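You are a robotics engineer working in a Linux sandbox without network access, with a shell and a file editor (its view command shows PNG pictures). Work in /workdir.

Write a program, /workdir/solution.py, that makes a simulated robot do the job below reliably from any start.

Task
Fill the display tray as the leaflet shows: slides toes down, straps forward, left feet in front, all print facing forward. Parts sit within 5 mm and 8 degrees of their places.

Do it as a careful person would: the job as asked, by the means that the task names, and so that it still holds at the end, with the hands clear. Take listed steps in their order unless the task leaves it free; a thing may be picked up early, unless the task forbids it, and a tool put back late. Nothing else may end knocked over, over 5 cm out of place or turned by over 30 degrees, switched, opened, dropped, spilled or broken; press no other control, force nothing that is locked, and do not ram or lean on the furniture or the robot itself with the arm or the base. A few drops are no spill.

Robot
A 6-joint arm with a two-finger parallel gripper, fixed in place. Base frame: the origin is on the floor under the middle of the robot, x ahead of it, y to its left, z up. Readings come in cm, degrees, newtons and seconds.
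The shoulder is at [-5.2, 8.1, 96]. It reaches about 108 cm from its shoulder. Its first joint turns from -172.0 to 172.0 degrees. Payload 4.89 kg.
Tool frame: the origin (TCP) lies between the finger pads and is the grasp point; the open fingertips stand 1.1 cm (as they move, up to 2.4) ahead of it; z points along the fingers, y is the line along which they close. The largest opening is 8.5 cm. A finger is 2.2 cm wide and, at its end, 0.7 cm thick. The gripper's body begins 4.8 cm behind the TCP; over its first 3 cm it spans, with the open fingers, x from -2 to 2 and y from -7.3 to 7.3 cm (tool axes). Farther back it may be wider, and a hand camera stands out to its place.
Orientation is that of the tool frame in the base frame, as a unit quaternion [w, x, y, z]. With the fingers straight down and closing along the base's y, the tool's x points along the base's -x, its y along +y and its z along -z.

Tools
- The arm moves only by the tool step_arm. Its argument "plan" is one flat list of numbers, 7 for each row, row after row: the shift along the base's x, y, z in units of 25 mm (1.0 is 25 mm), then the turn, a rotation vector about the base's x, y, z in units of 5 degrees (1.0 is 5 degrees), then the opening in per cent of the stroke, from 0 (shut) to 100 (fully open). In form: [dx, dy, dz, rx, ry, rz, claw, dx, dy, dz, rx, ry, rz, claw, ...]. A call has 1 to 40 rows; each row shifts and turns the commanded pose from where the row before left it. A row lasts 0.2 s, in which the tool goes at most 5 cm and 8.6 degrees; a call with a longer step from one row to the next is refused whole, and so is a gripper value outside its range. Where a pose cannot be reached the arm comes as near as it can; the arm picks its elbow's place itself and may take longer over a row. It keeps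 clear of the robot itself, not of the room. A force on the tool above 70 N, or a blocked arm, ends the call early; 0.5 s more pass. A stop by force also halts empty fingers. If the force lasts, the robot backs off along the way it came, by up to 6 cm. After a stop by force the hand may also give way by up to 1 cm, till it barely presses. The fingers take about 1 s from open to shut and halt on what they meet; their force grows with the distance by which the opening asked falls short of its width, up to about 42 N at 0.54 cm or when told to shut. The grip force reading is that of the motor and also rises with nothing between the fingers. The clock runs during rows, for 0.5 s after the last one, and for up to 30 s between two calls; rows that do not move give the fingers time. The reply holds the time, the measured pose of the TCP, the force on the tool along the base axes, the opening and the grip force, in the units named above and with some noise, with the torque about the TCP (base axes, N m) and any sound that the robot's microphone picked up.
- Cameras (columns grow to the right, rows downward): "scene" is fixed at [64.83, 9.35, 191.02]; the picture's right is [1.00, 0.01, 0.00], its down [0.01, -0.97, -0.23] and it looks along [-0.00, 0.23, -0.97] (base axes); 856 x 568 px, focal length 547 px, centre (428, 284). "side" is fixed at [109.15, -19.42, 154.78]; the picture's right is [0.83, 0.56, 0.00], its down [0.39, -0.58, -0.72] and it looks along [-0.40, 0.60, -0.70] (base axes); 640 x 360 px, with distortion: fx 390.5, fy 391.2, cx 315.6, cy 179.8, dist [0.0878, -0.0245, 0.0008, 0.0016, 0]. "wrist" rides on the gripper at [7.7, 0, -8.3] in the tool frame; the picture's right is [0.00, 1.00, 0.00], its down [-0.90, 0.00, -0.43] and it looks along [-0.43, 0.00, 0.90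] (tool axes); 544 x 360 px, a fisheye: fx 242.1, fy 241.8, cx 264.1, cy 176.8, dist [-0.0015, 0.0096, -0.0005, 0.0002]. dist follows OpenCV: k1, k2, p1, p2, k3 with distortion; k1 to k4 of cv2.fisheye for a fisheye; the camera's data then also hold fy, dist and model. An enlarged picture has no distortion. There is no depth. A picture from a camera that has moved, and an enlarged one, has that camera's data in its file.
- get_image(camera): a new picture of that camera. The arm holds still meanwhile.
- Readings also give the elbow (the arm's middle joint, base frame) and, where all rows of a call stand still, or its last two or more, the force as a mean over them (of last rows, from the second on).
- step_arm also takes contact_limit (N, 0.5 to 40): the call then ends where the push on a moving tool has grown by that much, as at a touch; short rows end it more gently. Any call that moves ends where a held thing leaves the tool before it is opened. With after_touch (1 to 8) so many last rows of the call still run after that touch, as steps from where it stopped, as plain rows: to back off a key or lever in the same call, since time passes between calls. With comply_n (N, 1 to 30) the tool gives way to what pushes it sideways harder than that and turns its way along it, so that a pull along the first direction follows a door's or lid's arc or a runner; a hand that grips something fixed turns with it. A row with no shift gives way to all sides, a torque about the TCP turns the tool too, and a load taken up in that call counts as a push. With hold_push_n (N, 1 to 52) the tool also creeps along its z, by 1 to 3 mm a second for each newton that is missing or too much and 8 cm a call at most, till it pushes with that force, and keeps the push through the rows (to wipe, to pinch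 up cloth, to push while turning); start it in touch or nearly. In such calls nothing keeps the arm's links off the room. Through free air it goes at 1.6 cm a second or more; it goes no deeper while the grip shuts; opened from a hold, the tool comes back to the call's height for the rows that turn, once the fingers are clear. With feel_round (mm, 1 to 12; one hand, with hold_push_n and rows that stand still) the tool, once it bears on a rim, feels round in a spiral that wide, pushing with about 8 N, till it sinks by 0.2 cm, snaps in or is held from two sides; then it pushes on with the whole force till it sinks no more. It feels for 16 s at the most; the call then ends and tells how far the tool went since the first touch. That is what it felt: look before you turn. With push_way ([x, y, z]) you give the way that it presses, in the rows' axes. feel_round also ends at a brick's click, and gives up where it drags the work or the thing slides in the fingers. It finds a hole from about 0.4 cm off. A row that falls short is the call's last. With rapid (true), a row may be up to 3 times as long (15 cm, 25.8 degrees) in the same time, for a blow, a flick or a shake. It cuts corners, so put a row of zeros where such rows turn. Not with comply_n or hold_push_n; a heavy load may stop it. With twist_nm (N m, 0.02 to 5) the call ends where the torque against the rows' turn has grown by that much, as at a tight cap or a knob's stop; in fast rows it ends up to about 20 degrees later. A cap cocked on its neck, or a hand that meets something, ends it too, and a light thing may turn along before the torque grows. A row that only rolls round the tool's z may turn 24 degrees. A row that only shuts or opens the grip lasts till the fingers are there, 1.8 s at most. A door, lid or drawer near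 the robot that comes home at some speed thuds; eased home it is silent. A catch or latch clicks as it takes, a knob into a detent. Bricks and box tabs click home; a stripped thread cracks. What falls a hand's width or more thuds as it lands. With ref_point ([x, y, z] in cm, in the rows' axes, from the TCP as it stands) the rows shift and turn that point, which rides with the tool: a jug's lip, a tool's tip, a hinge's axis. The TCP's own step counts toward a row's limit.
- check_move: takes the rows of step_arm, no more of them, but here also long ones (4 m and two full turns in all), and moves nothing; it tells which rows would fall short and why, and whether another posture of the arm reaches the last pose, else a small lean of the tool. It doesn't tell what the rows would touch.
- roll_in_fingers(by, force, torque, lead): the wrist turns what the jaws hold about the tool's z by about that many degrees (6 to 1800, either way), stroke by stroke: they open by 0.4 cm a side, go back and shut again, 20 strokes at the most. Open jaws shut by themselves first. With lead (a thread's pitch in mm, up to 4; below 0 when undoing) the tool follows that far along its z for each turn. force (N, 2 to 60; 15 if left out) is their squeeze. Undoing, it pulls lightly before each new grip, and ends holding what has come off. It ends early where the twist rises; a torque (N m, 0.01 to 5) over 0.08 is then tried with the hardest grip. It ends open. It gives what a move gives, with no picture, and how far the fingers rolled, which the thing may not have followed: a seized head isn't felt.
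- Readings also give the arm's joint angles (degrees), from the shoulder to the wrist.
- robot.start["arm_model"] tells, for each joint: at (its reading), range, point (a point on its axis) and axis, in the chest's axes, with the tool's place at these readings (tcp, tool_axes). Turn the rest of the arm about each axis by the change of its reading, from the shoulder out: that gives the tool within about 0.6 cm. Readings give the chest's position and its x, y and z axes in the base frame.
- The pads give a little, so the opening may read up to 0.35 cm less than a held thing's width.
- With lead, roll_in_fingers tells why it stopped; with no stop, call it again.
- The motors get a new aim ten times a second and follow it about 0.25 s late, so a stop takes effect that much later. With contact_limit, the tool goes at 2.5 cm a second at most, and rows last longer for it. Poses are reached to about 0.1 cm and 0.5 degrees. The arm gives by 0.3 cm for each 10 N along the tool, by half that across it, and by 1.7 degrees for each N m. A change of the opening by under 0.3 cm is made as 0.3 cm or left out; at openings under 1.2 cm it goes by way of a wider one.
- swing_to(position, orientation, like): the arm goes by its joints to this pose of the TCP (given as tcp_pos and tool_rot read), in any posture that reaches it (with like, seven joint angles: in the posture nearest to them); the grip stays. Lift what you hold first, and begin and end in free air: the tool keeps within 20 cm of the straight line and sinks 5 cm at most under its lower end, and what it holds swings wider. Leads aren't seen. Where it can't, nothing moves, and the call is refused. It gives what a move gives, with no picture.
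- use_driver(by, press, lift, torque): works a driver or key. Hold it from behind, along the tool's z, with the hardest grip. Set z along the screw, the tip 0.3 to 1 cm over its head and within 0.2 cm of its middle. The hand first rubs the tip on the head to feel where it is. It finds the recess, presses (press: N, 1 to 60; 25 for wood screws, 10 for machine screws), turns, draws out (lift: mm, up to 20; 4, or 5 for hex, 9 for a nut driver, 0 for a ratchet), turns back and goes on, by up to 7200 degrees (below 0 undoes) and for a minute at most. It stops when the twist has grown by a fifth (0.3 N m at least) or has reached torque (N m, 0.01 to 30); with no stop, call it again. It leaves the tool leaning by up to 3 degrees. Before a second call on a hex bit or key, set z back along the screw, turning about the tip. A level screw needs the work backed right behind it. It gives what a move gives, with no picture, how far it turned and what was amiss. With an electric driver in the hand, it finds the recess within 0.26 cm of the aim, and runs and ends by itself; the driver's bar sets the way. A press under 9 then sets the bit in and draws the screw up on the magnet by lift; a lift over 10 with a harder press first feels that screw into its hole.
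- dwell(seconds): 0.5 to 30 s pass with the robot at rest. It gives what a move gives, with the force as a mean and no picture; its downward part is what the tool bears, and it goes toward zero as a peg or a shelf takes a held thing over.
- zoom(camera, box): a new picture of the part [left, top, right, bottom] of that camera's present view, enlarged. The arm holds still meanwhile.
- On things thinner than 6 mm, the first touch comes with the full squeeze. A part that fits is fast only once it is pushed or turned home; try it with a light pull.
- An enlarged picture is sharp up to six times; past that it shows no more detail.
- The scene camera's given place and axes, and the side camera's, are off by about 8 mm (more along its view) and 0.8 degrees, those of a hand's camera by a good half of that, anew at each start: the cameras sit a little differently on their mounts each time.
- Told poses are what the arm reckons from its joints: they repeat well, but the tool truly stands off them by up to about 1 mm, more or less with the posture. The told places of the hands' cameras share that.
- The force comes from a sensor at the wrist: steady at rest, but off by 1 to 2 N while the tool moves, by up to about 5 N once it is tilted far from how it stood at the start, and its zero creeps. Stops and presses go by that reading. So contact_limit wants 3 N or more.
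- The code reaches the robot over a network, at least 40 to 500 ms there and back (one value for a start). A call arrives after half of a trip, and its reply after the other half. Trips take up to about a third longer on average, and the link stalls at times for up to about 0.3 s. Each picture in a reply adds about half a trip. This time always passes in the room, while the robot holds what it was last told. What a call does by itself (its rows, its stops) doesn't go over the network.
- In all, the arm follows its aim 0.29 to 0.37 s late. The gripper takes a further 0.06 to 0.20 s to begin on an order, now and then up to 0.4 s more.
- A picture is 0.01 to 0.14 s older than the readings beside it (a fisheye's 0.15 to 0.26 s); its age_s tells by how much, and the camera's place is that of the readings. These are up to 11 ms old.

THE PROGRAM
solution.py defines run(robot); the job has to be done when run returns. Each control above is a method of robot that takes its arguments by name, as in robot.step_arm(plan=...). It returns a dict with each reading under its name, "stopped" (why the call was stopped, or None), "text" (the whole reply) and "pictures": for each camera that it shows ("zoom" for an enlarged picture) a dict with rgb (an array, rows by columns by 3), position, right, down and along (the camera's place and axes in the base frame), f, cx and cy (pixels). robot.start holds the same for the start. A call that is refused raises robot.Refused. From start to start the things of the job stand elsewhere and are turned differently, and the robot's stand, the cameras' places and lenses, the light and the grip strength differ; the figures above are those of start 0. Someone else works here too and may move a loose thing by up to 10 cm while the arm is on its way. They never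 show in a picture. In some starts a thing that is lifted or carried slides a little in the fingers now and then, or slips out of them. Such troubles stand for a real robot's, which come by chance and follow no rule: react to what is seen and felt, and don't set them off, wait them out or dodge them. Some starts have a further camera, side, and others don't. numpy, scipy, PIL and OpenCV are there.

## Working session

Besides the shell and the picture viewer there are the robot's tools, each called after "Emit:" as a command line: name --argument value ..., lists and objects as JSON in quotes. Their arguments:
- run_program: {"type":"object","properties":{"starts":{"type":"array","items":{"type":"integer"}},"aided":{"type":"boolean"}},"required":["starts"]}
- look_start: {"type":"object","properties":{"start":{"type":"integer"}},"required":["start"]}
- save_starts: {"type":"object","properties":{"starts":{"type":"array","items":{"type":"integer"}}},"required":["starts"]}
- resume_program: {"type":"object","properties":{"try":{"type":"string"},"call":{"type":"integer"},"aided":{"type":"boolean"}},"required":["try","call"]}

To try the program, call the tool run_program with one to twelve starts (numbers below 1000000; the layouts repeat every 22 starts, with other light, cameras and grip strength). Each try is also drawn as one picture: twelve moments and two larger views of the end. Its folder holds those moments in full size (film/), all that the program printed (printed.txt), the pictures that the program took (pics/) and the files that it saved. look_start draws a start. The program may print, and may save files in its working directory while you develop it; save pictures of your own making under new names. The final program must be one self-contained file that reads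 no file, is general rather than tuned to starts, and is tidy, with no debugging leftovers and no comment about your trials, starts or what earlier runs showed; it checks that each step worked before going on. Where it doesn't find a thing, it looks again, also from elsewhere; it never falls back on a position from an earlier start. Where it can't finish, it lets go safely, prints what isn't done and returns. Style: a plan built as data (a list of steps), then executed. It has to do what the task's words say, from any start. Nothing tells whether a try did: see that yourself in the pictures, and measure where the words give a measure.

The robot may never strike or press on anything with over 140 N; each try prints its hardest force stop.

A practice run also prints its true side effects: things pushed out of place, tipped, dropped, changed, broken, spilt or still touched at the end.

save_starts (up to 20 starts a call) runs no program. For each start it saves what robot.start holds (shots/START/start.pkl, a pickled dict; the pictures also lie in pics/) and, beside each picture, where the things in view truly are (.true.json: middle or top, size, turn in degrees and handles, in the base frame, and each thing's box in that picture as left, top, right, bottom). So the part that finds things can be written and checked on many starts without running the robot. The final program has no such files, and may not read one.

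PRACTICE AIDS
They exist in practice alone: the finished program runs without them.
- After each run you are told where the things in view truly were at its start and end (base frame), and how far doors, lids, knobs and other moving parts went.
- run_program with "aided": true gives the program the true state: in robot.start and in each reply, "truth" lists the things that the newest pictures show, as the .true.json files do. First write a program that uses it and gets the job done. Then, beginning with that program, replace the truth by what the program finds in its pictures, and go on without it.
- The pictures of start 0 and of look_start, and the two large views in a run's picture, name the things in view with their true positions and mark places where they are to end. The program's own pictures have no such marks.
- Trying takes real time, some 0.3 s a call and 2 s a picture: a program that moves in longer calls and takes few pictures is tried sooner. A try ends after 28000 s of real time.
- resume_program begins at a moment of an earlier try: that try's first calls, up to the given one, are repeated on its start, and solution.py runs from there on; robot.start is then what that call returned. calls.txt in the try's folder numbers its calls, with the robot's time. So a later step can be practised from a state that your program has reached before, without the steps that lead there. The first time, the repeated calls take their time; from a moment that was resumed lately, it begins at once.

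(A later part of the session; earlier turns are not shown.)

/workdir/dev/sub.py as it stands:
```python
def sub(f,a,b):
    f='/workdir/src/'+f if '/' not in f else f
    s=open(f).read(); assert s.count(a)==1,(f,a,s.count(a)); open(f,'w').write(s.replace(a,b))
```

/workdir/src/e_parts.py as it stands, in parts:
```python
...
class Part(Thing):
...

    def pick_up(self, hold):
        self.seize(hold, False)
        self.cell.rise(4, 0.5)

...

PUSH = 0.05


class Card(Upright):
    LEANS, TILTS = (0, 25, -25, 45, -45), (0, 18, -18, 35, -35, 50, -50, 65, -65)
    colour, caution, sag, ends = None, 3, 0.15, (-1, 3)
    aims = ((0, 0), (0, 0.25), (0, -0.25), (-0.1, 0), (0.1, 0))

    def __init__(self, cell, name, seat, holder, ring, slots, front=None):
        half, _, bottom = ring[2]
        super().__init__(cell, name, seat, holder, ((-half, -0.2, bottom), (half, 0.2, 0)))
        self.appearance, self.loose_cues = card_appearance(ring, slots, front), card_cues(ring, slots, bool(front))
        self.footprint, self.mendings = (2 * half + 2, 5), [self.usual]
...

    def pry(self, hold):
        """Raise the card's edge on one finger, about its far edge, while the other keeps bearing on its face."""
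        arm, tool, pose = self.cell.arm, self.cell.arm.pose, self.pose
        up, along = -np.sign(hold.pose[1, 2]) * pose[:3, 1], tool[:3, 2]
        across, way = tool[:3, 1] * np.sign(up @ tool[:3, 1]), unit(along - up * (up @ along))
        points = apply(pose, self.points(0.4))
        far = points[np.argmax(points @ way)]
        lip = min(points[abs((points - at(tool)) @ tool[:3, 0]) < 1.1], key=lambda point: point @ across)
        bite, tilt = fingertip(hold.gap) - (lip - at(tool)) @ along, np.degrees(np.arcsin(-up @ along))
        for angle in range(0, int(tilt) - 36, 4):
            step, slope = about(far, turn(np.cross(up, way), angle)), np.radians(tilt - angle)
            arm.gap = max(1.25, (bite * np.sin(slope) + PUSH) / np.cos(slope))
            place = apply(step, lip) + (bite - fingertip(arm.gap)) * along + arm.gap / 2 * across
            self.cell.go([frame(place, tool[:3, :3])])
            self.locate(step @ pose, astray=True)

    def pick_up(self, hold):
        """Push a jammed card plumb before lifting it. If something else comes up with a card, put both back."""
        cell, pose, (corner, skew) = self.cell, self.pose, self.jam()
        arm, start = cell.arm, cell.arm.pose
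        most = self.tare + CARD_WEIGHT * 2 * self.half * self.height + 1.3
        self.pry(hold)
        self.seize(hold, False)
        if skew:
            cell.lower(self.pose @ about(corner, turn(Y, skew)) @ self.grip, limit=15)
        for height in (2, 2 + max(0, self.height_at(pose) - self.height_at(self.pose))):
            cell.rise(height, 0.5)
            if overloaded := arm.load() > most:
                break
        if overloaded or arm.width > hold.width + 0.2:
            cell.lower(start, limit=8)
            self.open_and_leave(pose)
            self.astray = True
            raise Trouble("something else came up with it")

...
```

```bash
cd /workdir && cat src/g_job.py src/c_things.py
```

```text
# ----------------------------------------------------------------------------------------- the job

class Job(Cell):
    """The tray, the parts and the steps that fill it."""

    def __init__(self, robot):
        super().__init__(robot)
        self.tray = Tray(self)
        self.unknown = Thing(self, ((-130, -130, 0), (130, 130, 18)))
        self.unknown.locate(shift(z=TABLE))
        self.leaflet = Thing(self, *LEAFLET_BOUNDS)
        self.overview, self.busy_with = [], None
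        long_stand, header_stand = (Thing(self, ((-10, -1.8, 0), (10, 1.8, HOLDER_HEIGHT))) for _ in range(2))
        rack = Thing(self, ((-5.6, -5.4, 0), (5.6, 5.4, HOLDER_HEIGHT)))
        rail = Rail(self)
        parts = [LongDivider(self, "long divider", long_stand), Header(self, "header", header_stand),
                 Star(self, "star", rail)]
        parts += [ShortDivider(self, f"{side} short divider", column, rack) for side, column in SHORT_SIDES.items()]
        parts += [Slide(self, f"{colour} {foot} slide", colour, foot) for colour in COLUMNS for foot in SOLE_Y]
        parts += [Clip(self, f"{colour} clip", colour, shift(x, WALL / 2 - TRAY_Y, RIM), rail)
                  for colour, x in COLUMNS.items()]
        self.parts = {part.name: part for part in parts}
        self.plates = Thing(self, PLATES_BOUNDS)

    def find_tray(self):
        for azimuth in (None, 0, 45, 90, -45, -90):
            if azimuth is None:
                view = self.look_overhead()
            else:
                view = self.look_down(SHOULDER + 70 * heading(azimuth) - 22 * Z, 48, 40)
            if self.tray.sight(view) and self.tray.sight(self.look_down(at(self.tray.pose), 48, 40)):
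                self.overview = self.tray.calibrate()
            if self.overview:
                return
        raise Trouble("the tray is not to be found")

    def look_round(self, azimuth=0, pitch=12):
        return [self.tray.look(azimuth, pitch, 46, 34, spot=(x, 0, 2)) for x in (30, 0, -30)]

    def lookouts(self, part):
        """Fresh sets of views in which to look for a part."""
        if part.pose is not None:
            yield self.look_about(at(on_table(part.pose)), (0, 10), 35, 42, 28)
        for azimuth, pitch in ((0, 12), (25, 35)):
            self.overview = self.look_round(azimuth, pitch)
            yield self.overview

    def survey(self):
        self.overview += self.look_round()
        for name in ("header", "long divider", "middle short divider", "star"):
            self.parts[name].stand(self.parts[name].candidates(self.overview)[0])
        behind, yaws = apply(self.tray.pose, (36, 20, 0)), yaw_of(self.tray.pose) + span(-24, 24, 3)
        self.leaflet.locate(scan(self.overview, LEAFLET_PATTERN, behind, 14, yaws, 0.5)[0][1])
        (score, pose), = scan(self.overview, PLATES_PATTERN, apply(self.tray.pose, (52, -6, 0)), 10, yaws, 0.5)
        self.plates.locate(pose if score > 0.3 else None)
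        self.unknown.locate(None)
        spots = [(slide, pose) for slide in (self.parts[f"{colour} left slide"] for colour in COLUMNS)
                 for pose in slide.candidates(self.overview)[:2]]
        for slide, pose in sorted(spots, key=lambda spot: -bearing(outward(at(spot[1])))):
            slide.examine(pose)
        rail = self.parts["star"].holder
        _, found = rail.inspect()
        for colour in COLUMNS:
            self.parts[f"{colour} clip"].locate(found.get(colour, rail.pose) @ shift(z=CLIP_ON_RAIL))

    def bare_spots(self, part):
        """Poses, nearest first, at which a part's footprint lies on bare table."""
        half, step, centre = 120, 0.5, at(self.tray.pose)
        table = sum(plan_view(self.overview, name, shift(*centre), half, step)[0] for name in ("wood", *COLUMNS))
        taken = cv2.erode(cv2.blur(np.minimum(table, 1).astype(np.float32), (4, 4)), np.ones((4, 4))) < 0.55
        points = centre + step * (grid(range(2 * half + 1), range(2 * half + 1), [half])[:, [1, 0, 2]] - half)
        for box in self.obstacles(part):
            taken |= distance_to(points + 0.5 * Z, [box]).reshape(taken.shape) < 0.6
        spots, place = [], apply(part.pose, part.middle)
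        for swing in range(-165, 181, 15):
            yaw, footprint = yaw_of(self.tray.pose) + swing, np.zeros((61, 61), np.uint8)
            cv2.fillConvexPoly(footprint, np.int32(cv2.boxPoints(((30.5, 30.5), np.divide(part.footprint, step), yaw))), 1)
            bare = cv2.dilate(taken.astype(np.uint8), footprint, borderValue=1)[::4, ::4] == 0
            spots += [(norm(point - place) + abs(swing) / 8, shift(*point) @ turn(Z, yaw))
                      for point in points.reshape(*taken.shape, 3)[::4, ::4][bare]]
        return [pose for _, pose in sorted(spots, key=lambda item: item[0])]

    def draw_tray_near(self):
        """Slide the tray toward the robot if the header or the star could not be reached in their places."""
        tray, divider = self.tray, self.parts["long divider"]
        for _ in range(3):
            lack = 0.6 - min(solve_arm(shift(z=part.stages[-1][0][0]) @ part.target @ part.usual.pose)[1]
                             for part in (self.parts["header"], self.parts["star"]))
            if lack <= 0:
                return
            boxes, inward = self.obstacles(tray, divider, divider.holder), bearing(-outward(at(tray.pose)))
            points = apply(tray.pose, tray.points(1.5))
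            ways = [(lack + 0.4) / np.cos(np.radians(a)) * heading(inward + a) for a in (0, 12, -12, 24, -24)]
            tray.drag(max(ways, key=lambda way: min(2.5, distance_to(points + way, boxes).min())))
        raise Trouble("the tray stays out of reach")

    def install(self, *names):
        """Put those of these parts in their places that aren't there yet, the easiest first."""
        while waiting := [self.parts[name] for name in names if not self.parts[name].done]:
            if self.busy_with not in waiting:
                self.busy_with = max(waiting, key=lambda part: part.ease())
            if not any(self.busy_with.advance() for _ in range(12)):
                raise Trouble("it does not sit well")
            self.busy_with = None

    def review(self):
        """Look over the filled tray, and mark each part that doesn't seem to sit well as not done."""
        left, above, front, right = self.tray.views(((-90, 38), (0, 5), (0, 50), (90, 38)), 35, 21)
        for part in self.parts.values():
            if not isinstance(part, Divider):
                part.judge([left, above, right] if isinstance(part, Slide) else [above, front])

    def persist(self, action, arguments):
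        """Do a step of the plan, and take it up again after each trouble. Returns the last trouble if it fails."""
        trouble = None
        for _ in range(TRIES):
            try:
                if trouble:
                    self.recover()
                return action(self, *arguments)
            except Exception as error:
                trouble = f"{self.busy_with.name}: {error}" if self.busy_with else str(error)
        return trouble

    def note_loss(self):
        """Feel whether the fingers still hold their part. If not, it is astray."""
        part = self.held
        if part:
            with suppress(EmptyHand):
                self.arm.grip(0)
                return
            part.locate(part.pose, astray=True)
        self.arm.grip(max(self.arm.gap, min(self.arm.width + 1.5, STROKE)))

    def recover(self):
        """After a trouble: get clear, and find the tray again."""
        self.note_loss()
        self.arm.follow([drawn_in(pose) for pose in straight(self.arm.pose, shift(z=6) @ self.arm.pose, 1.5)], touch=15)
        if self.unknown.pose is None:
            self.tray.find()

    def give_up(self):
        """Set down whatever the fingers hold, on bare table if it can be, and lift the hand clear."""
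        self.note_loss()
        if part := self.held:
            with suppress(Trouble):
                way = next((at(spot) - apply(part.pose, part.middle) for spot in self.bare_spots(part)), np.zeros(3))
                self.travel(drawn_in(shift(*way[:2], 4 - part.height_at(part.pose)) @ self.arm.pose))
            with suppress(Trouble):
                self.lower(shift(z=-part.height_at(part.pose)) @ self.arm.pose)
            part.locate(part.pose)
            self.arm.grip(STROKE)
        with suppress(Trouble):
            self.rise(10)


TRIES = 9
SHORT_DIVIDERS = [f"{side} short divider" for side in SHORT_SIDES]
RIGHT_FEET, LEFT_FEET, CLIPS = ([f"{colour} {kind}" for colour in COLUMNS] for kind in ("right slide", "left slide", "clip"))
PLAN = [
    ("find the tray", Job.find_tray, []),
    ("find the parts", Job.survey, []),
    ("long divider", Job.install, ["long divider"]),
    ("tray within reach", Job.draw_tray_near, []),
    ("short dividers", Job.install, SHORT_DIVIDERS),
    ("right feet in the back row", Job.install, RIGHT_FEET),
    ("left feet in the front row", Job.install, LEFT_FEET),
    ("size clips", Job.install, CLIPS),
    ("header", Job.install, ["header"]),
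    ("star", Job.install, ["star"]),
    ("look over the tray", Job.review, []),
    ("put right what has shifted", Job.install, RIGHT_FEET + LEFT_FEET + CLIPS + ["header", "star"]),
]


def run(robot):
    job = Job(robot)
    for number, (_, action, arguments) in enumerate(PLAN):
        if trouble := job.persist(action, arguments):
            job.give_up()
            print(f"Stopped ({trouble}). Not done: {', '.join(step[0] for step in PLAN[number:])}.")
            return
    print("The tray is filled.")


# --------------------------------------------------------------------------------------- things

TABLE = 74.0
ON_TABLE = (3, 3, 0, 0, 0, 15)                   # spread of a pose that only slides and turns

# The tray's origin lies on the table under its middle, with x to the right and y to the rear.
TRAY_X, TRAY_Y, WALL, RIM, BACK_RIM, FLOOR = 13.75, 6.1, 0.3, 10.1, 11.3, 0.4
TRAY_PARTS = [corners((-TRAY_X, -TRAY_Y, 0), (TRAY_X, TRAY_Y, RIM)),
              corners((WALL - TRAY_X, TRAY_Y - WALL, 0), (TRAY_X - WALL, TRAY_Y, BACK_RIM))]
TRAY_WALLS = [((-TRAY_X, y0, 0), (TRAY_X, y1, z)) for y0, y1, z in
              ((-TRAY_Y, TRAY_Y, FLOOR), (-TRAY_Y, WALL - TRAY_Y, RIM), (5.1, 5.4, RIM), (TRAY_Y - WALL, TRAY_Y, BACK_RIM))]
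TRAY_WALLS += [((x, -TRAY_Y, 0), (x + WALL, TRAY_Y, RIM)) for x in (-TRAY_X, TRAY_X - WALL)]
TRAY_RIM = np.vstack(
    [strip(np.array([-13, y, z]), np.array([13, y, z]), Y) for y, z in ((-5.95, RIM), (5.25, RIM), (5.95, BACK_RIM))]
    + [strip(np.array([x, -5.6, RIM]), np.array([x, 4.9, RIM]), X, step=0.25) for x in (-13.6, 13.6)])
TRAY_PATTERN = [("blue", z, -13.5, 13.5, -5.9, 5.9, 0.3) for z in (1, RIM)]
TRAY_PATTERN += [("blue", z, -13.5, 13.5, -6.1, -5.8, 0.15) for z in (1, RIM - 0.5)]
TRAY_PATTERN += [("blue", RIM, *side, 0.1) for side in ((-13.7, -13.4, -6, 6), (13.4, 13.7, -6, 6))]
TRAY_PATTERN += [("blue", BACK_RIM - 0.3, -13.5, 13.5, 5.7, 6.0, 0.1)]
TRAY_PATTERN += [("blue", z, *side, -0.1) for z in (1, RIM) for side in
                 ((-15.5, -14.2, -6, 6), (14.2, 15.5, -6, 6), (-13, 13, -8, -6.6), (-13, 13, 7.2, 8.5))]


def tray_outline(eye):
    return [("blue", outline(TRAY_PARTS, eye, 0.5))]


def tray_rim(eye):
    return [("rim", TRAY_RIM)]


# A slide's origin lies under its middle, with y toward the toe. Rows of a right sole: y, left and right side.
SOLE = np.array([(-7.43, -0.4, 0.4), (-7.2, -1.1, 1.05), (-6.9, -1.55, 1.5), (-6.5, -1.85, 1.8), (-6, -2.05, 2.0),
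                 (-5, -2.2, 2.17), (-3, -2.2, 2.2), (-1.3, -2.33, 2.33), (0, -2.55, 2.5), (2, -2.9, 2.78),
                 (3.5, -2.97, 2.8), (5, -2.9, 2.6), (6, -2.62, 2.22), (6.5, -2.35, 1.9), (7, -1.85, 1.4),
                 (7.28, -1.35, 0.9), (7.45, -0.65, 0.25)])


def slide_parts(foot):
    """The heel, the forefoot and the strap as convex parts."""
    rim = np.vstack([SOLE[:, [2, 0]], SOLE[::-1, [1, 0]]])
    inward = unit(np.roll(rim, -1, 0) - np.roll(rim, 1, 0))[:, ::-1] * (-1, 1)
    spring = 0.055 * np.maximum(rim[:, 1] - 4.3, 0) ** 2
    rings = np.array([np.c_[rim + inset * inward, z + spring] for z, inset in
                      ((0.05, 0.6), (0.45, 0.22), (0.9, 0.02), (1.35, 0), (1.7, 0.13), (1.95, 0.4))])
    arc = np.radians(np.arange(0, 181, 15))
    rise = np.sin(arc) ** 0.8
    strap = np.vstack([np.c_[x + half * np.cos(arc), y + lean * rise, 1.6 + (top - 1.6) * rise] for x, half, y, lean, top in
                       ((0, 2.38, -1.3, 0.45, 4.72), (-0.08, 2.78, 4.1, -0.35, 3.55))])
    parts = [rings[:, rim[:, 1] <= -3].reshape(-1, 3), rings[:, abs(rim[:, 1] + 2) < 1.1].reshape(-1, 3),
             rings[:, rim[:, 1] > -2].reshape(-1, 3), strap]
    return [part * (1 if foot == "right" else -1, 1, 1) for part in parts]


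SLIDE_PARTS = {foot: slide_parts(foot) for foot in ("left", "right")}


def slide_pattern(colour):
    inside = [(-1.8, 1.8, -7, -1.5, 0.45), (-2.4, 2.4, -1.5, 6.5, 0.55)]
    outside = [(-3.6, -2.8, -7, -2), (2.8, 3.6, -7, -2), (-4.4, -3.6, 0, 7), (3.6, 4.4, 0, 7), (-2, 2, -9, -8),
               (-2, 2, 8, 9)]
    return [(colour, 1.7, *patch) for patch in inside] + [(colour, 1.7, *patch, -0.12) for patch in outside]


def slide_cues(colour, foot):
    return lambda eye: [(colour, outline(SLIDE_PARTS[foot], eye))]


def slide_appearance(colour, foot):
    rim = np.vstack([SOLE[[0, 3, 5, 7, 9, 11, 13, 16]][:, [side, 0]] for side in (1, 2)])
    rim = np.c_[rim, np.zeros(len(rim))] * (1 if foot == "right" else -1, 1, 1)
    inside = [0.95 * rim + 0.5 * Z, 0.95 * rim + 1.6 * Z, SLIDE_PARTS[foot][3][2::2] - 0.15 * Z]
    beside = [rim * (1.4, 1.15, 1) + Z, grid([0], [-6, -3, 6.5], [-2, 5]), grid([-3, 3], [1], [-1.5, 5.5])]
    return Appearance([(colour, np.vstack(inside))], [(colour, np.vstack(beside))])


def read_foot(view, pose):
    """How well the print on a slide's heel matches each of the two words."""
    def sharpened(image):
        return image - cv2.GaussianBlur(image, (0, 0), 4)

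    heel = sharpened(view.flattened(view.channel("bright"), pose @ shift(0, -5.8, 1.4), 50, 0.04)[::-1])
    match = {}
    for foot, size in (("left", (56, 16)), ("right", (57, 13))):
        word = cv2.putText(np.zeros((120, 500), np.uint8), foot.upper(), (20, 100), cv2.FONT_HERSHEY_SIMPLEX, 3, 255, 11)
        x, y, w, h = cv2.boundingRect(word)
        word = cv2.resize(word[y:y + h, x:x + w].astype(np.float32), size, interpolation=cv2.INTER_AREA)
        word = -cv2.GaussianBlur(np.pad(word, ((1, 1), (0, 0))), (0, 0), 0.8)[:, 7:-7]
        match[foot] = cv2.matchTemplate(heel[32:70, 18:83], sharpened(word), cv2.TM_CCOEFF_NORMED).max()
    return match


# Cards, clips and the star stand upright: the origin is the middle of the top edge, x runs along it
# and the print faces -y.
LONG, SHORT, HEADER = 13.4, 5.4, 13.3            # half lengths
DIVIDER_HEIGHT, HEADER_HEIGHT, HOLDER_HEIGHT, STAND = 9.5, 16.55, 2.4, 0.5
CARD_WEIGHT = 0.0012                             # N for each square cm
COLUMN, RACK_PITCH, DIVIDER_Y = 6.8, 3.5, -0.35
LONG_SLOTS, SHORT_SLOTS = [(x, -0.6, -4.7) for x in (-COLUMN, 0, COLUMN)], [(0, -4.8, -8.9)]


def card_ring(half, height, cut):
    """The corners of a card, in order. Those at the top are cut off."""
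    side = np.array([(half - cut, 0, 0), (half, 0, -cut), (half, 0, -height)])
    return np.vstack([side, side[::-1] * (-1, 1, 1)])


def card_appearance(ring, slots, front=None):
    """Slots are rows of x and the heights of their two ends."""
    half, _, bottom = ring[2]
    marks = [edge(a, b, Y, 2.2 + half / 12) for a, b in zip(ring, np.roll(ring, -1, 0)) if norm(b - a) > 1]
    marks += [edge((x, 0, a), (x, 0, b), Y, 1.5) for x, a, b in slots]
    plain = [("plain", grid(half * np.array([-0.88, -0.63, -0.25, 0.25, 0.63, 0.88]), [0],
                            bottom * np.array([0.12, 0.37, 0.63, 0.88])))]
    return Appearance(front or plain, plain, np.vstack(marks))


def card_cues(ring, slots, printed):
    """All the edges of a card that lies in the open."""
    body = np.vstack([ring - 0.15 * Y, ring + 0.15 * Y])
    marks = [strip(np.array([x, 0, a]), np.array([x, 0, b]), X, 0.34, 0.25) for x, a, b in slots]
    return lambda eye: [("hues", np.vstack([outline([body], eye, 0.4), *marks]))] + (header_print(eye) if printed else [])


def card_ends(half, eye, top, bottom):
    """Marks along the upright edges of a card, between two heights."""
    marks = outline([corners((-half, -0.15, bottom), (half, 0.15, top))], eye, 0.15)
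    return marks[(marks[:, 2] > bottom + 0.01) & (abs(marks[:, 0]) > half - 0.01)]


def divider_cues(half, depth=7.0):
    top = strip(-X * (half - 0.2), X * (half - 0.2), Y)

    def cues(eye):
        marks = [card_ends(half, eye, 0, -depth)]
        if half == LONG and abs(eye[1]) > 6:
            marks += [strip(np.array([x, 0, -1.0]), np.array([x, 0, -3.5]), X, 0.34, 0.3) for x in (-COLUMN, 0, COLUMN)]
        return [("bright", top), ("hues", np.vstack(marks))]
    return cues


def divider_pattern(half, rows=(0,)):
    height, share = STAND + DIVIDER_HEIGHT, 1 / len(rows)
    patches = [(-half, half, -0.1, 0.1, 1), (-half, half, -0.7, -0.4, -0.5), (-half, half, 0.4, 0.7, -0.5),
               (-half - 2, -half - 0.4, -0.1, 0.1, -0.15), (half + 0.4, half + 2, -0.1, 0.1, -0.15)]
    return [("line", height, x0, x1, y + y0, y + y1, weight * share) for y in rows for x0, x1, y0, y1, weight in patches]


HEADER_PATTERN = [("red", 14.2, -6, 6, -0.3, 0.3, 1.2), ("blue", 5.5, -12.5, 12.5, -0.3, 0.3, 0.2),
                  ("blue", 7.2, -12.5, 12.5, -0.3, 0.3, 0.3)]
HEADER_PATTERN += [("grey", z, -12.5, 12.5, -0.2, 0.2, 0.2) for z in (9.9, 12.3, 16.3)]
HEADER_PATTERN += [(name, z, x - 0.5, x + 0.5, -0.3, 0.3, weight) for side in (-1, 1) for name, z, x, weight in
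                   (("blue", 7.2, side * 12.4, 0.1), ("blue", 7.2, side * 14, -0.1), ("red", 14.2, side * 8.3, -0.3))]


def wave(height, swing, crest, period):
    x = np.arange(-12.8, 13, 0.4)
    points = np.c_[x, np.full_like(x, -0.15), height + swing * np.cos(2 * np.pi * (x - crest) / period)]
    way = unit(np.gradient(points, axis=0))
    return np.c_[points, way, np.cross(way, Y)]


HEADER_FRONT = [("grey", grid([-11.5, -9, 9, 11.5], [0], [-1.4, -4, -6.8])),
                ("blue", grid([-12, -7, -2.3, 2.3, 7, 12], [0], [-11, -15.2]))]
HEADER_TOP = strip(-X * 11.8, X * 11.8, Y)
HEADER_WAVES = np.vstack([wave(-8.15, 0.4, 2.2, 8.87), wave(-9.7, 0.3, 5.0, 6.65)])
HEADER_LOGO = np.vstack([edge((-6.6, -0.15, -1.9), (-6.6, -0.15, -4), -X, 0.15),
                         edge((6.65, -0.15, -2.9), (6.65, -0.15, -4), X, 0.15)])


def header_print(eye):
    return [("hues", HEADER_WAVES), ("red", HEADER_LOGO)] if eye[1] < -3.5 else []


def header_cues(eye):
    sides = card_ends(HEADER, eye, -1.3, -10.5)
    return [("hues", np.vstack([HEADER_TOP, sides[sides[:, 2] < -1.4]]))] + header_print(eye)


# The origin of a clip, and of the star, is the top of the block that joins its legs.
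CLIP_HALF, CLIP_BLOCK, CLIP_ON_RAIL, RAIL_PITCH, STAR_MIDDLE, STAR_RADIUS = 1.8, 0.4, 4.6, 5.5, 1.85, 2.25


def clip_body(half):
    return np.array([(x, y, z) for x in (-half, half) for y, z in ((-0.35, 0), (0.35, 0), (0.35, -2.2), (-0.35, -3))])


STAR_PARTS = [clip_body(1.0)] + [
    np.array([(r * np.sin(np.radians(a)), y, STAR_MIDDLE + r * np.cos(np.radians(a))) for y in (-0.15, 0.15)
              for r, a in ((0, 0), (1.75, k - 18), (STAR_RADIUS, k), (1.75, k + 18))]) for k in range(0, 360, 36)]


def clip_parts(colour):
    return STAR_PARTS if colour == "red" else [clip_body(CLIP_HALF)]


def clip_cues(colour):
    return lambda eye: [(colour, outline(clip_parts(colour), eye, 0.12))]


def clip_appearance(colour):
    body, *rays = clip_parts(colour)
    inside, beside = ([body.mean(0) + share * (body - body.mean(0)) for share in shares] for shares in
                      ((0.9, 0.5), ((1.5, 1, 0.6), (1.5, 1, 1.5))))
    if rays:
        ring = np.array([ray[2] for ray in rays]) * (1, 0, 1) - STAR_MIDDLE * Z
        inside.append(0.8 * ring + STAR_MIDDLE * Z)
        beside = [beside[0], 1.3 * ring[ring[:, 2] > -1] + STAR_MIDDLE * Z]
    return Appearance([(colour, np.vstack(inside))], [(colour, np.vstack(beside))])


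def clip_pattern(colour):
    half, top = 1.0 if colour == "red" else CLIP_HALF, CLIP_ON_RAIL
    pattern = [(top - 0.3, 0.2 - half, half - 0.2, -0.2, 0.2, 0.5), (top - 2.4, 0.2 - half, half - 0.2, -0.4, -0.2, 0.5),
               (top - 4, -half, half, -0.9, -0.4, -0.3)]
    pattern += [(top - 1.5, x - 0.5, x + 0.5, -0.3, 0.1, -0.25) for x in (-half - 0.9, half + 0.9)]
    if colour == "red":
        pattern += [(top + 3.0, -1, 1, -0.1, 0.1, 0.3), (top + 0.8, -1.5, 1.5, -0.1, 0.1, 0.3)]
    pattern += [(top + (4.6 if colour == "red" else 0), -half, half, 0.9, 1.8, -0.3)]
    return [(colour, *patch) for patch in pattern]


CLIP_FACE = np.vstack([edge((-1.7, -0.35, -3), (1.7, -0.35, -3), -Z, 0.12)]
                      + [edge((side * CLIP_HALF, -0.35, -0.7), (side * CLIP_HALF, -0.35, -2.9), side * X, 0.12)
                         for side in (-1, 1)])

# The leaflet leans back from the middle of its lower edge.
LEAFLET_BOUNDS = [((-22.5, 0.55 * z - 0.5, 0), (22.5, 24, z + 4)) for z in range(0, 25, 4)]
LEAFLET_PATTERN = [("wood", 0, -21, 21, -2.5, -0.5, 1), ("grey", 0, -21, 21, 0.5, 2.5, 1), ("wood", 9, -20, 20, 4, 6, -1),
                   ("grey", 0, -30, -22.5, 0.5, 2.5, -0.7), ("grey", 0, -21, -17, 0.5, 2.5, 0.4),
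                   ("blue", 9, -20, 20, 4, 12, 2)]

# Steel plates for another job lie beyond the rack. The origin is the middle of their left edge.
PLATES_BOUNDS = ((-0.5, -24, 0), (30, 24, 2.8))
PLATES_PATTERN = [("grey", 2, 0.5, 3, -14, 14, 1), ("grey", 2, -3.5, -1, -14, 14, -1.3)]

# What the leaflet shows, in the tray's frame.
COLUMNS = {"pink": -1.5 * COLUMN, "green": -0.5 * COLUMN, "orange": 0.5 * COLUMN, "purple": 1.5 * COLUMN}
SHORT_SIDES = {"left": -1, "middle": 0, "right": 1}
SOLE_Y = {"right": 4.82, "left": -0.75}          # where the soles stand: right feet behind, left feet in front
SLOT_Y, SLOT_FLOOR, STAR_X = 5.6, 5.6, 10.1
```

```bash
cd /workdir && mkdir -p old/src_v9 && cp src/*.py old/src_v9/ && cat > /tmp/e.py <<'EOF'
exec(open('/workdir/dev/sub.py').read())
import re
s=open('/workdir/src/e_parts.py').read()
a=s.index('    def pry(self, hold):'); b=s.index('    def pick_up(self, hold):\n        """Push a jammed')
s=s[:a]+s[b:]
s=s.replace("        self.pry(hold)\n","")
s=s.replace("PUSH = 0.05\n\n\n","")
s=s.replace("(0, 18, -18, 35, -35, 50, -50, 65, -65)","(0, 18, -18, 35, -35, 50, -50)")
open('/workdir/src/e_parts.py','w').write(s)
EOF
python3 /tmp/e.py; grep -n "pry\|PUSH\|TILTS" src/*.py; cat dev/camp.sh; cat dev/drop.py; cat dev/wrap.py; cat dev/cv.sh; cat dev/ev.sh
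```

```text
src/e_parts.py:431:    LEANS, TILTS = (0, 25, -25, 45, -45), (0, 18, -18, 35, -35, 50, -50)
src/e_parts.py:464:            for (x, depth), flip, lean, tilt in product(places, (0, 180), self.LEANS, self.TILTS):
# usage: camp.sh "{name:(lo,hi)}" END SEED
cd /workdir; sh dev/mk.sh wrap drop campA; python3 - "$@" <<'P'
import sys
s=open('solution.py').read().replace('__WHO__',sys.argv[1]).replace('__END__',sys.argv[2]).replace('__SEED__',sys.argv[3]); open('solution.py','w').write(s)
P


# ---- fault injection: let a held part fall at a chosen row
import random as _rnd
_DR=dict(left=None,rng=_rnd.Random())
_ga=_Robot.__getattr__
def _ga2(s,n):
    f=_ga(s,n)
    if n!='step_arm': return f
    def g(**k):
        j=_ST['job']; rows=np.array(k['plan']).reshape(-1,7)
        if _DR['left'] is None or not j or not j.held or j.arm.gap>0: return f(**k)
        moving=np.flatnonzero(abs(rows[:,:6]).sum(1)>0)
        if _DR['left']>=len(moving): _DR['left']-=len(moving); return f(**k)
        i=moving[_DR['left']]; _DR['left']=None
        rows=np.vstack([rows,np.zeros((3,7))])[:i+3][:40]; rows[i:,6]=min(100,100*(j.arm.width+1.6)/STROKE)
        r=dict(f(plan=rows.ravel().tolist())); r['stopped']='stopped in row: the held thing left the tool'
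        _p('INJECT',j.held.name,'at',apply(inv(j.tray.pose),at(j.held.pose))); return r
    return g
_Robot.__getattr__=_ga2


# ---- development logging
import pickle as _pk, sys as _sys, time as _tm, traceback as _tb
np.set_printoptions(suppress=True,linewidth=220,precision=2)
_LOG=open('log.txt','w'); _ST=dict(n=0,views=[],truth={},job=None,clock=0,fits=[],rel=None,sits=[])
def _p(*a): print(f"[{_ST['n']} {_ST['clock']:.0f}s]",*a,file=_LOG,flush=True)
def _d(a,b): d=inv(b)@a; return np.r_[at(d),rotation_vector(d)].round(2)
def _who(k=2):
    f=_sys._getframe(k); out=[]
    while f and len(out)<2:
        if f.f_code.co_name not in ('g','fit','scan','<genexpr>','<listcomp>','_tinit','<lambda>','_vinit'): out.append(f.f_code.co_name)
        f=f.f_back
    return '<'.join(out)
def _truth(T):
    j=_ST['job']; H=j and j.held
    for t in T or []:
        v=np.r_[t['centre'],t['yaw'],t['tilt']]; nm=t['name']
        if H and norm(v[:3]-apply(H.pose,H.bounds.mean((0,1))))<2.5 and ((H.colour or 'divider') in nm):
            if _ST['rel'] is None or _ST['rel'][0] is not H: _ST['rel']=(H,None)
            rel=np.r_[apply(inv(j.arm.pose),v[:3]),v[4]-np.degrees(np.arccos(np.clip(H.pose[2,2],-1,1)))]
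            if _ST['rel'][1] is not None and (norm(rel[:3]-_ST['rel'][1][:3])>.22): _p('   SLIP',H.name,_ST['rel'][1],rel)
            _ST['rel']=(H,rel); _p('   held',nm[:12],'centre err',apply(inv(H.pose),v[:3])-(H.bounds.max((0,1))+H.bounds.min((0,1)))/2,'tilt err',round(rel[3]))
            _ST['truth'].pop(nm,None); continue
        if 'short' in nm: continue
        o=_ST['truth'].get(nm)
        ch=o is not None and (norm(v[:3]-o[:3])>.25 or abs(v[3:]-o[3:]).max()>2)
        if ch: _p('   MOVED' if norm(v[:3]-o[:3])>1.5 else '   truth',nm[:14],v,'from',o)
        if o is None or ch: _ST['truth'][nm]=v
    if not H: _ST['rel']=None
class _Robot:
    def __init__(s,r): s._r=r; s.start=r.start; s.Refused=r.Refused
    def __getattr__(s,n):
        def f(**k):
            r=getattr(s._r,n)(**k); _ST['n']+=1; _ST['clock']=r.get('clock',_ST['clock'])
            if r.get('stopped'): _p('   STOP',r['stopped'][11:15],'touch' if 'changed by as' in r['stopped'] else r['stopped'][15:80],r.get('wrist_force'),'w',r['width'])
            if n=='step_arm' and not r.get('stopped') and ('short' in r['text'] or 'reach' in r['text']): _p('   SHORT',r['text'][:400].replace('\n',' '))
            if 'leant' in r['text']: _p('   LEANT',[l for l in r['text'].split('\n') if 'leant' in l])
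            if n=='zoom': _ST['tr']=r.get('truth'); _truth(r.get('truth'))
            return r
        return f
_vi=View.__init__
def _vinit(s,picture,camera,tool=None,gap=None):
    _vi(s,picture,camera,tool,gap); s.k=len(_ST['views'])
    _ST['views'].append(dict(n=_ST['n'],pic={k:v for k,v in picture.items() if k!='rgb'},tool=tool,gap=gap,truth=_ST.get('tr'),who=_who(3),tray=None if _ST['job'] is None else _ST['job'].tray.pose))
View.__init__=_vinit
_fit=fit
def fit(views,cues,pose,spread,*a,**k):
    r=_fit(views,cues,pose,spread,*a,**k); _p('  fit',_who(),[v.k for v in views],_d(r[0],pose),round(r[1],2))
    _ST['fits'].append(dict(who=_who(),n=_ST['n'],part=_ST.get('part'),share=r[1],views=[v.k for v in views],start=pose,pose=r[0],held=k.get('held',False),marks=[cues(at(inv(inv(v.pose)@(v.tool@r[0] if k.get('held') else r[0])))) for v in views])); return r
_scan=scan
def scan(*a,**k):
    r=_scan(*a,**k); _p('  scan',_who(),a[1][0][0],[(round(s,2),at(p)[:2].round(1).tolist(),round(yaw_of(p))) for s,p in r]); return r
def _trace(cls,name,show):
    f=getattr(cls,name)
    def g(s,*a,**k):
        r=f(s,*a,**k); t=show(s,a,r)
        if t!='': _p(' ',name,_who(),t)
        return r
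    g.__name__=name; setattr(cls,name,g)
_trace(Cell,'lower',lambda s,a,r:f'left {r:.2f} off {_d(s.arm.pose,a[-1])} F {s.arm.force} w {s.arm.width}')
_trace(Arm,'grip',lambda s,a,r:f'{a[0]:.1f} -> {r}')
_trace(Slide,'choose_hold',lambda s,a,r:f'heel {HEEL_HOLDS.index(r[0])}' if r[1] is None else f'carry {CARRY_HOLDS.index(r[0])} room {s.room(r[0],s.pose):.1f} to {_d(r[1],s.cell.tray.pose)[[0,1,5]]}')
def _sat(s,a,r):
    T=[t for t in _ST.get('tr') or [] if norm(np.array(t['centre'])-apply(s.pose,(s.bounds.max((0,1))+s.bounds.min((0,1)))/2))<1.5 and (s.colour or 'divider') in t['name']]
    c=apply(inv(s.cell.tray.pose),np.array(T[0]['centre'])) if T else None
    return f"{s.name} {r} err {_d(s.pose,s.target)} true {c} {T and (round(T[0]['yaw']-yaw_of(s.cell.tray.pose)),T[0]['tilt'])}"
_trace(Part,'sits',_sat)
_ji=Job.__init__
def _jinit(s,robot): _ji(s,robot); _ST['job']=s
Job.__init__=_jinit
_ti=Trouble.__init__
def _tinit(s,*a): _ti(s,*a); _p('TROUBLE',a,_who())
Trouble.__init__=_tinit
def _save():
    j=_ST['job']; ix=lambda b: None if b is None else -1 if b is j.arm else j.things.index(b)
    _pk.dump(dict(things=[(ix(t.base),t.local) for t in j.things],flags=[{k:getattr(t,k) for k in ('astray','done','home','ready') if hasattr(t,k)} for t in j.things],cam=(j.wrist.error,j.wrist.gain),overview=[v.k for v in j.overview],gap=j.arm.gap),open(f'state_{_ST["n"]:04d}.pkl','wb'))
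_ip=Part.advance
def _ipart(part):
    if _ST.get('part')!=part.name: _p('STEP',part.name); _ST['part']=part.name
    _save(); return _ip(part)
Part.advance=_ipart
def _terr(s):
    c=apply(s.pose,s.middle); key=s.name.replace(' slide','-foot').replace(' clip',' size').split()[-2:]
    T=[t for v in _ST['views'][-4:] for t in v['truth'] or [] if all(k in t['name'] for k in key)]
    t=min(T,key=lambda t:norm(t['centre']-c)) if T else None
    return f"at {apply(inv(s.tray.pose),c).round(1)} tilt {np.degrees(np.arccos(np.clip(s.pose[2,2],-1,1))):.0f} true {t and t['tilt']} err {t and apply(inv(s.pose),t['centre'])-s.middle}"
_trace(Part,'hunt',lambda s,a,r:_terr(s))
_trace(Part,'best_hold',lambda s,a,r:f"cost {r[0].cost:.2f} gap {r[0].gap:.1f} tip {at(r[0].pose@shift(z=2.4)).round(1)} way {r[0].pose[:3,2].round(2)} world {r[1][:3,2].round(2)} room {s.cell.room(r[1],r[0].gap,s):.1f}")
_trace(Part,'seize_seated',lambda s,a,r:'mend'); _trace(Slide,'push_back',lambda s,a,r:'mend')
_trace(Part,'rest',lambda s,a,r:f"{apply(inv(s.tray.pose),at(r)).round(1)} z {r[:3,2].round(2)}")
_trace(Arm,'load',lambda s,a,r:f'{r:.2f} w {s.width}')
_trace(Card,'held_side',lambda s,a,r:r)
_trace(Card,'sight_standing',lambda s,a,r:f'{r:.2f} true {[apply(inv(a[0]),np.array(t["centre"]))[:2].round(2) for t in _ST["tr"] or [] if "divider" in t["name"] and norm(t["centre"][:2]-at(a[0])[:2])<4]}')
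_trace(Part,'judge',lambda s,a,r:f"{s.name} {s.done} {_d(r[0],s.target)} {r[1]:.2f}" if 'review' in _who(3) else '')
_run=run
def run(robot):
    t0=_tm.process_time()
    try: _run(_Robot(robot))
    except Exception: _p(_tb.format_exc()); print(_tb.format_exc()[-160:])
    _T=_ST.get('tr') or []
    _P=[tpose for t in _T if 'tray' in t['name'] for tpose in [shift(*t['centre'][:2],TABLE)@turn(Z,t['yaw'])]]
    if _P:
        _E=[(t['name'].replace('-foot toddler slide','')[:12],*(apply(inv(_P[0]),t['centre'])[:2]-(COLUMNS[t['name'].split()[0]],2.46 if 'right' in t['name'] else -3.11)).round(2).tolist(),t['tilt']) for t in _T if 'slide' in t['name']]
        _p('FINAL',' '.join(f'{x:+.1f}{y:+.1f}/{k}' for n,x,y,k in _E))
    _p('END cpu',round(_tm.process_time()-t0),'rss',__import__('resource').getrusage(0).ru_maxrss//1000); j=_ST['job']
    _pk.dump(dict(views=_ST['views'],fits=_ST['fits'],cam=(j.wrist.error,j.wrist.gain,j.overhead.error,j.overhead.gain),things=[(getattr(t,'name',None),t.pose) for t in j.things]),open('dev.pkl','wb'))
# usage: cv.sh RUN [starts] : digest of a campaign
cd /workdir; R=$(printf %03d $1); shift
for r in runs/${R}_start*; do s=${r##*start}; [ $# -gt 0 ] && ! echo " $* " | grep -q " $s " && continue
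echo "== $s $(tail -1 $r/printed.txt | cut -c1-70)"; grep -E "STEP|TROUBLE|\]   hunt|\]   best_hold|held_side|MOVED disp| mend$|STOP row  ?[0-9]+: the held|Error|shove" $r/log.txt | grep -vE "not in the fingers|did not get through" | sed -E 's/[a-z_]+<[a-z_]+//; s/ [0-9]+s\]//; s/ err \[.*//; s/ way \[[^]]*\]//; s/ world \[[^]]*\]//; s/: the held thing.*/ DROP/; s/TROUBLE \(.(.*).,\)/!\1/; s/ +/ /g; s/best_hold cost/BH/; s/held_side/side/; s/STEP/\n/; s/ short divider//; s/the fingers met something on their way to it/met/' | tr '\n' ' ' | cut -c1-${W:-700}; echo; done
# usage: ev.sh RUN [pattern]
for r in runs/$(printf %03d $1)_start*; do echo "== $r"; grep -E "${2:-TROUBLE|LEANT|sight_st|MOVED|STOP.*(tool|force|block)|\]   sits.*False|\]   hunt|\]   best_hold| mend$|FINAL|\]   rest|INJECT|held_side|\]   judge.*False|END|Error}" $r/log.txt | sed 's/advance<_ipart//; s/take<advance//; s/rescue<advance//' | cut -c1-190; done
```

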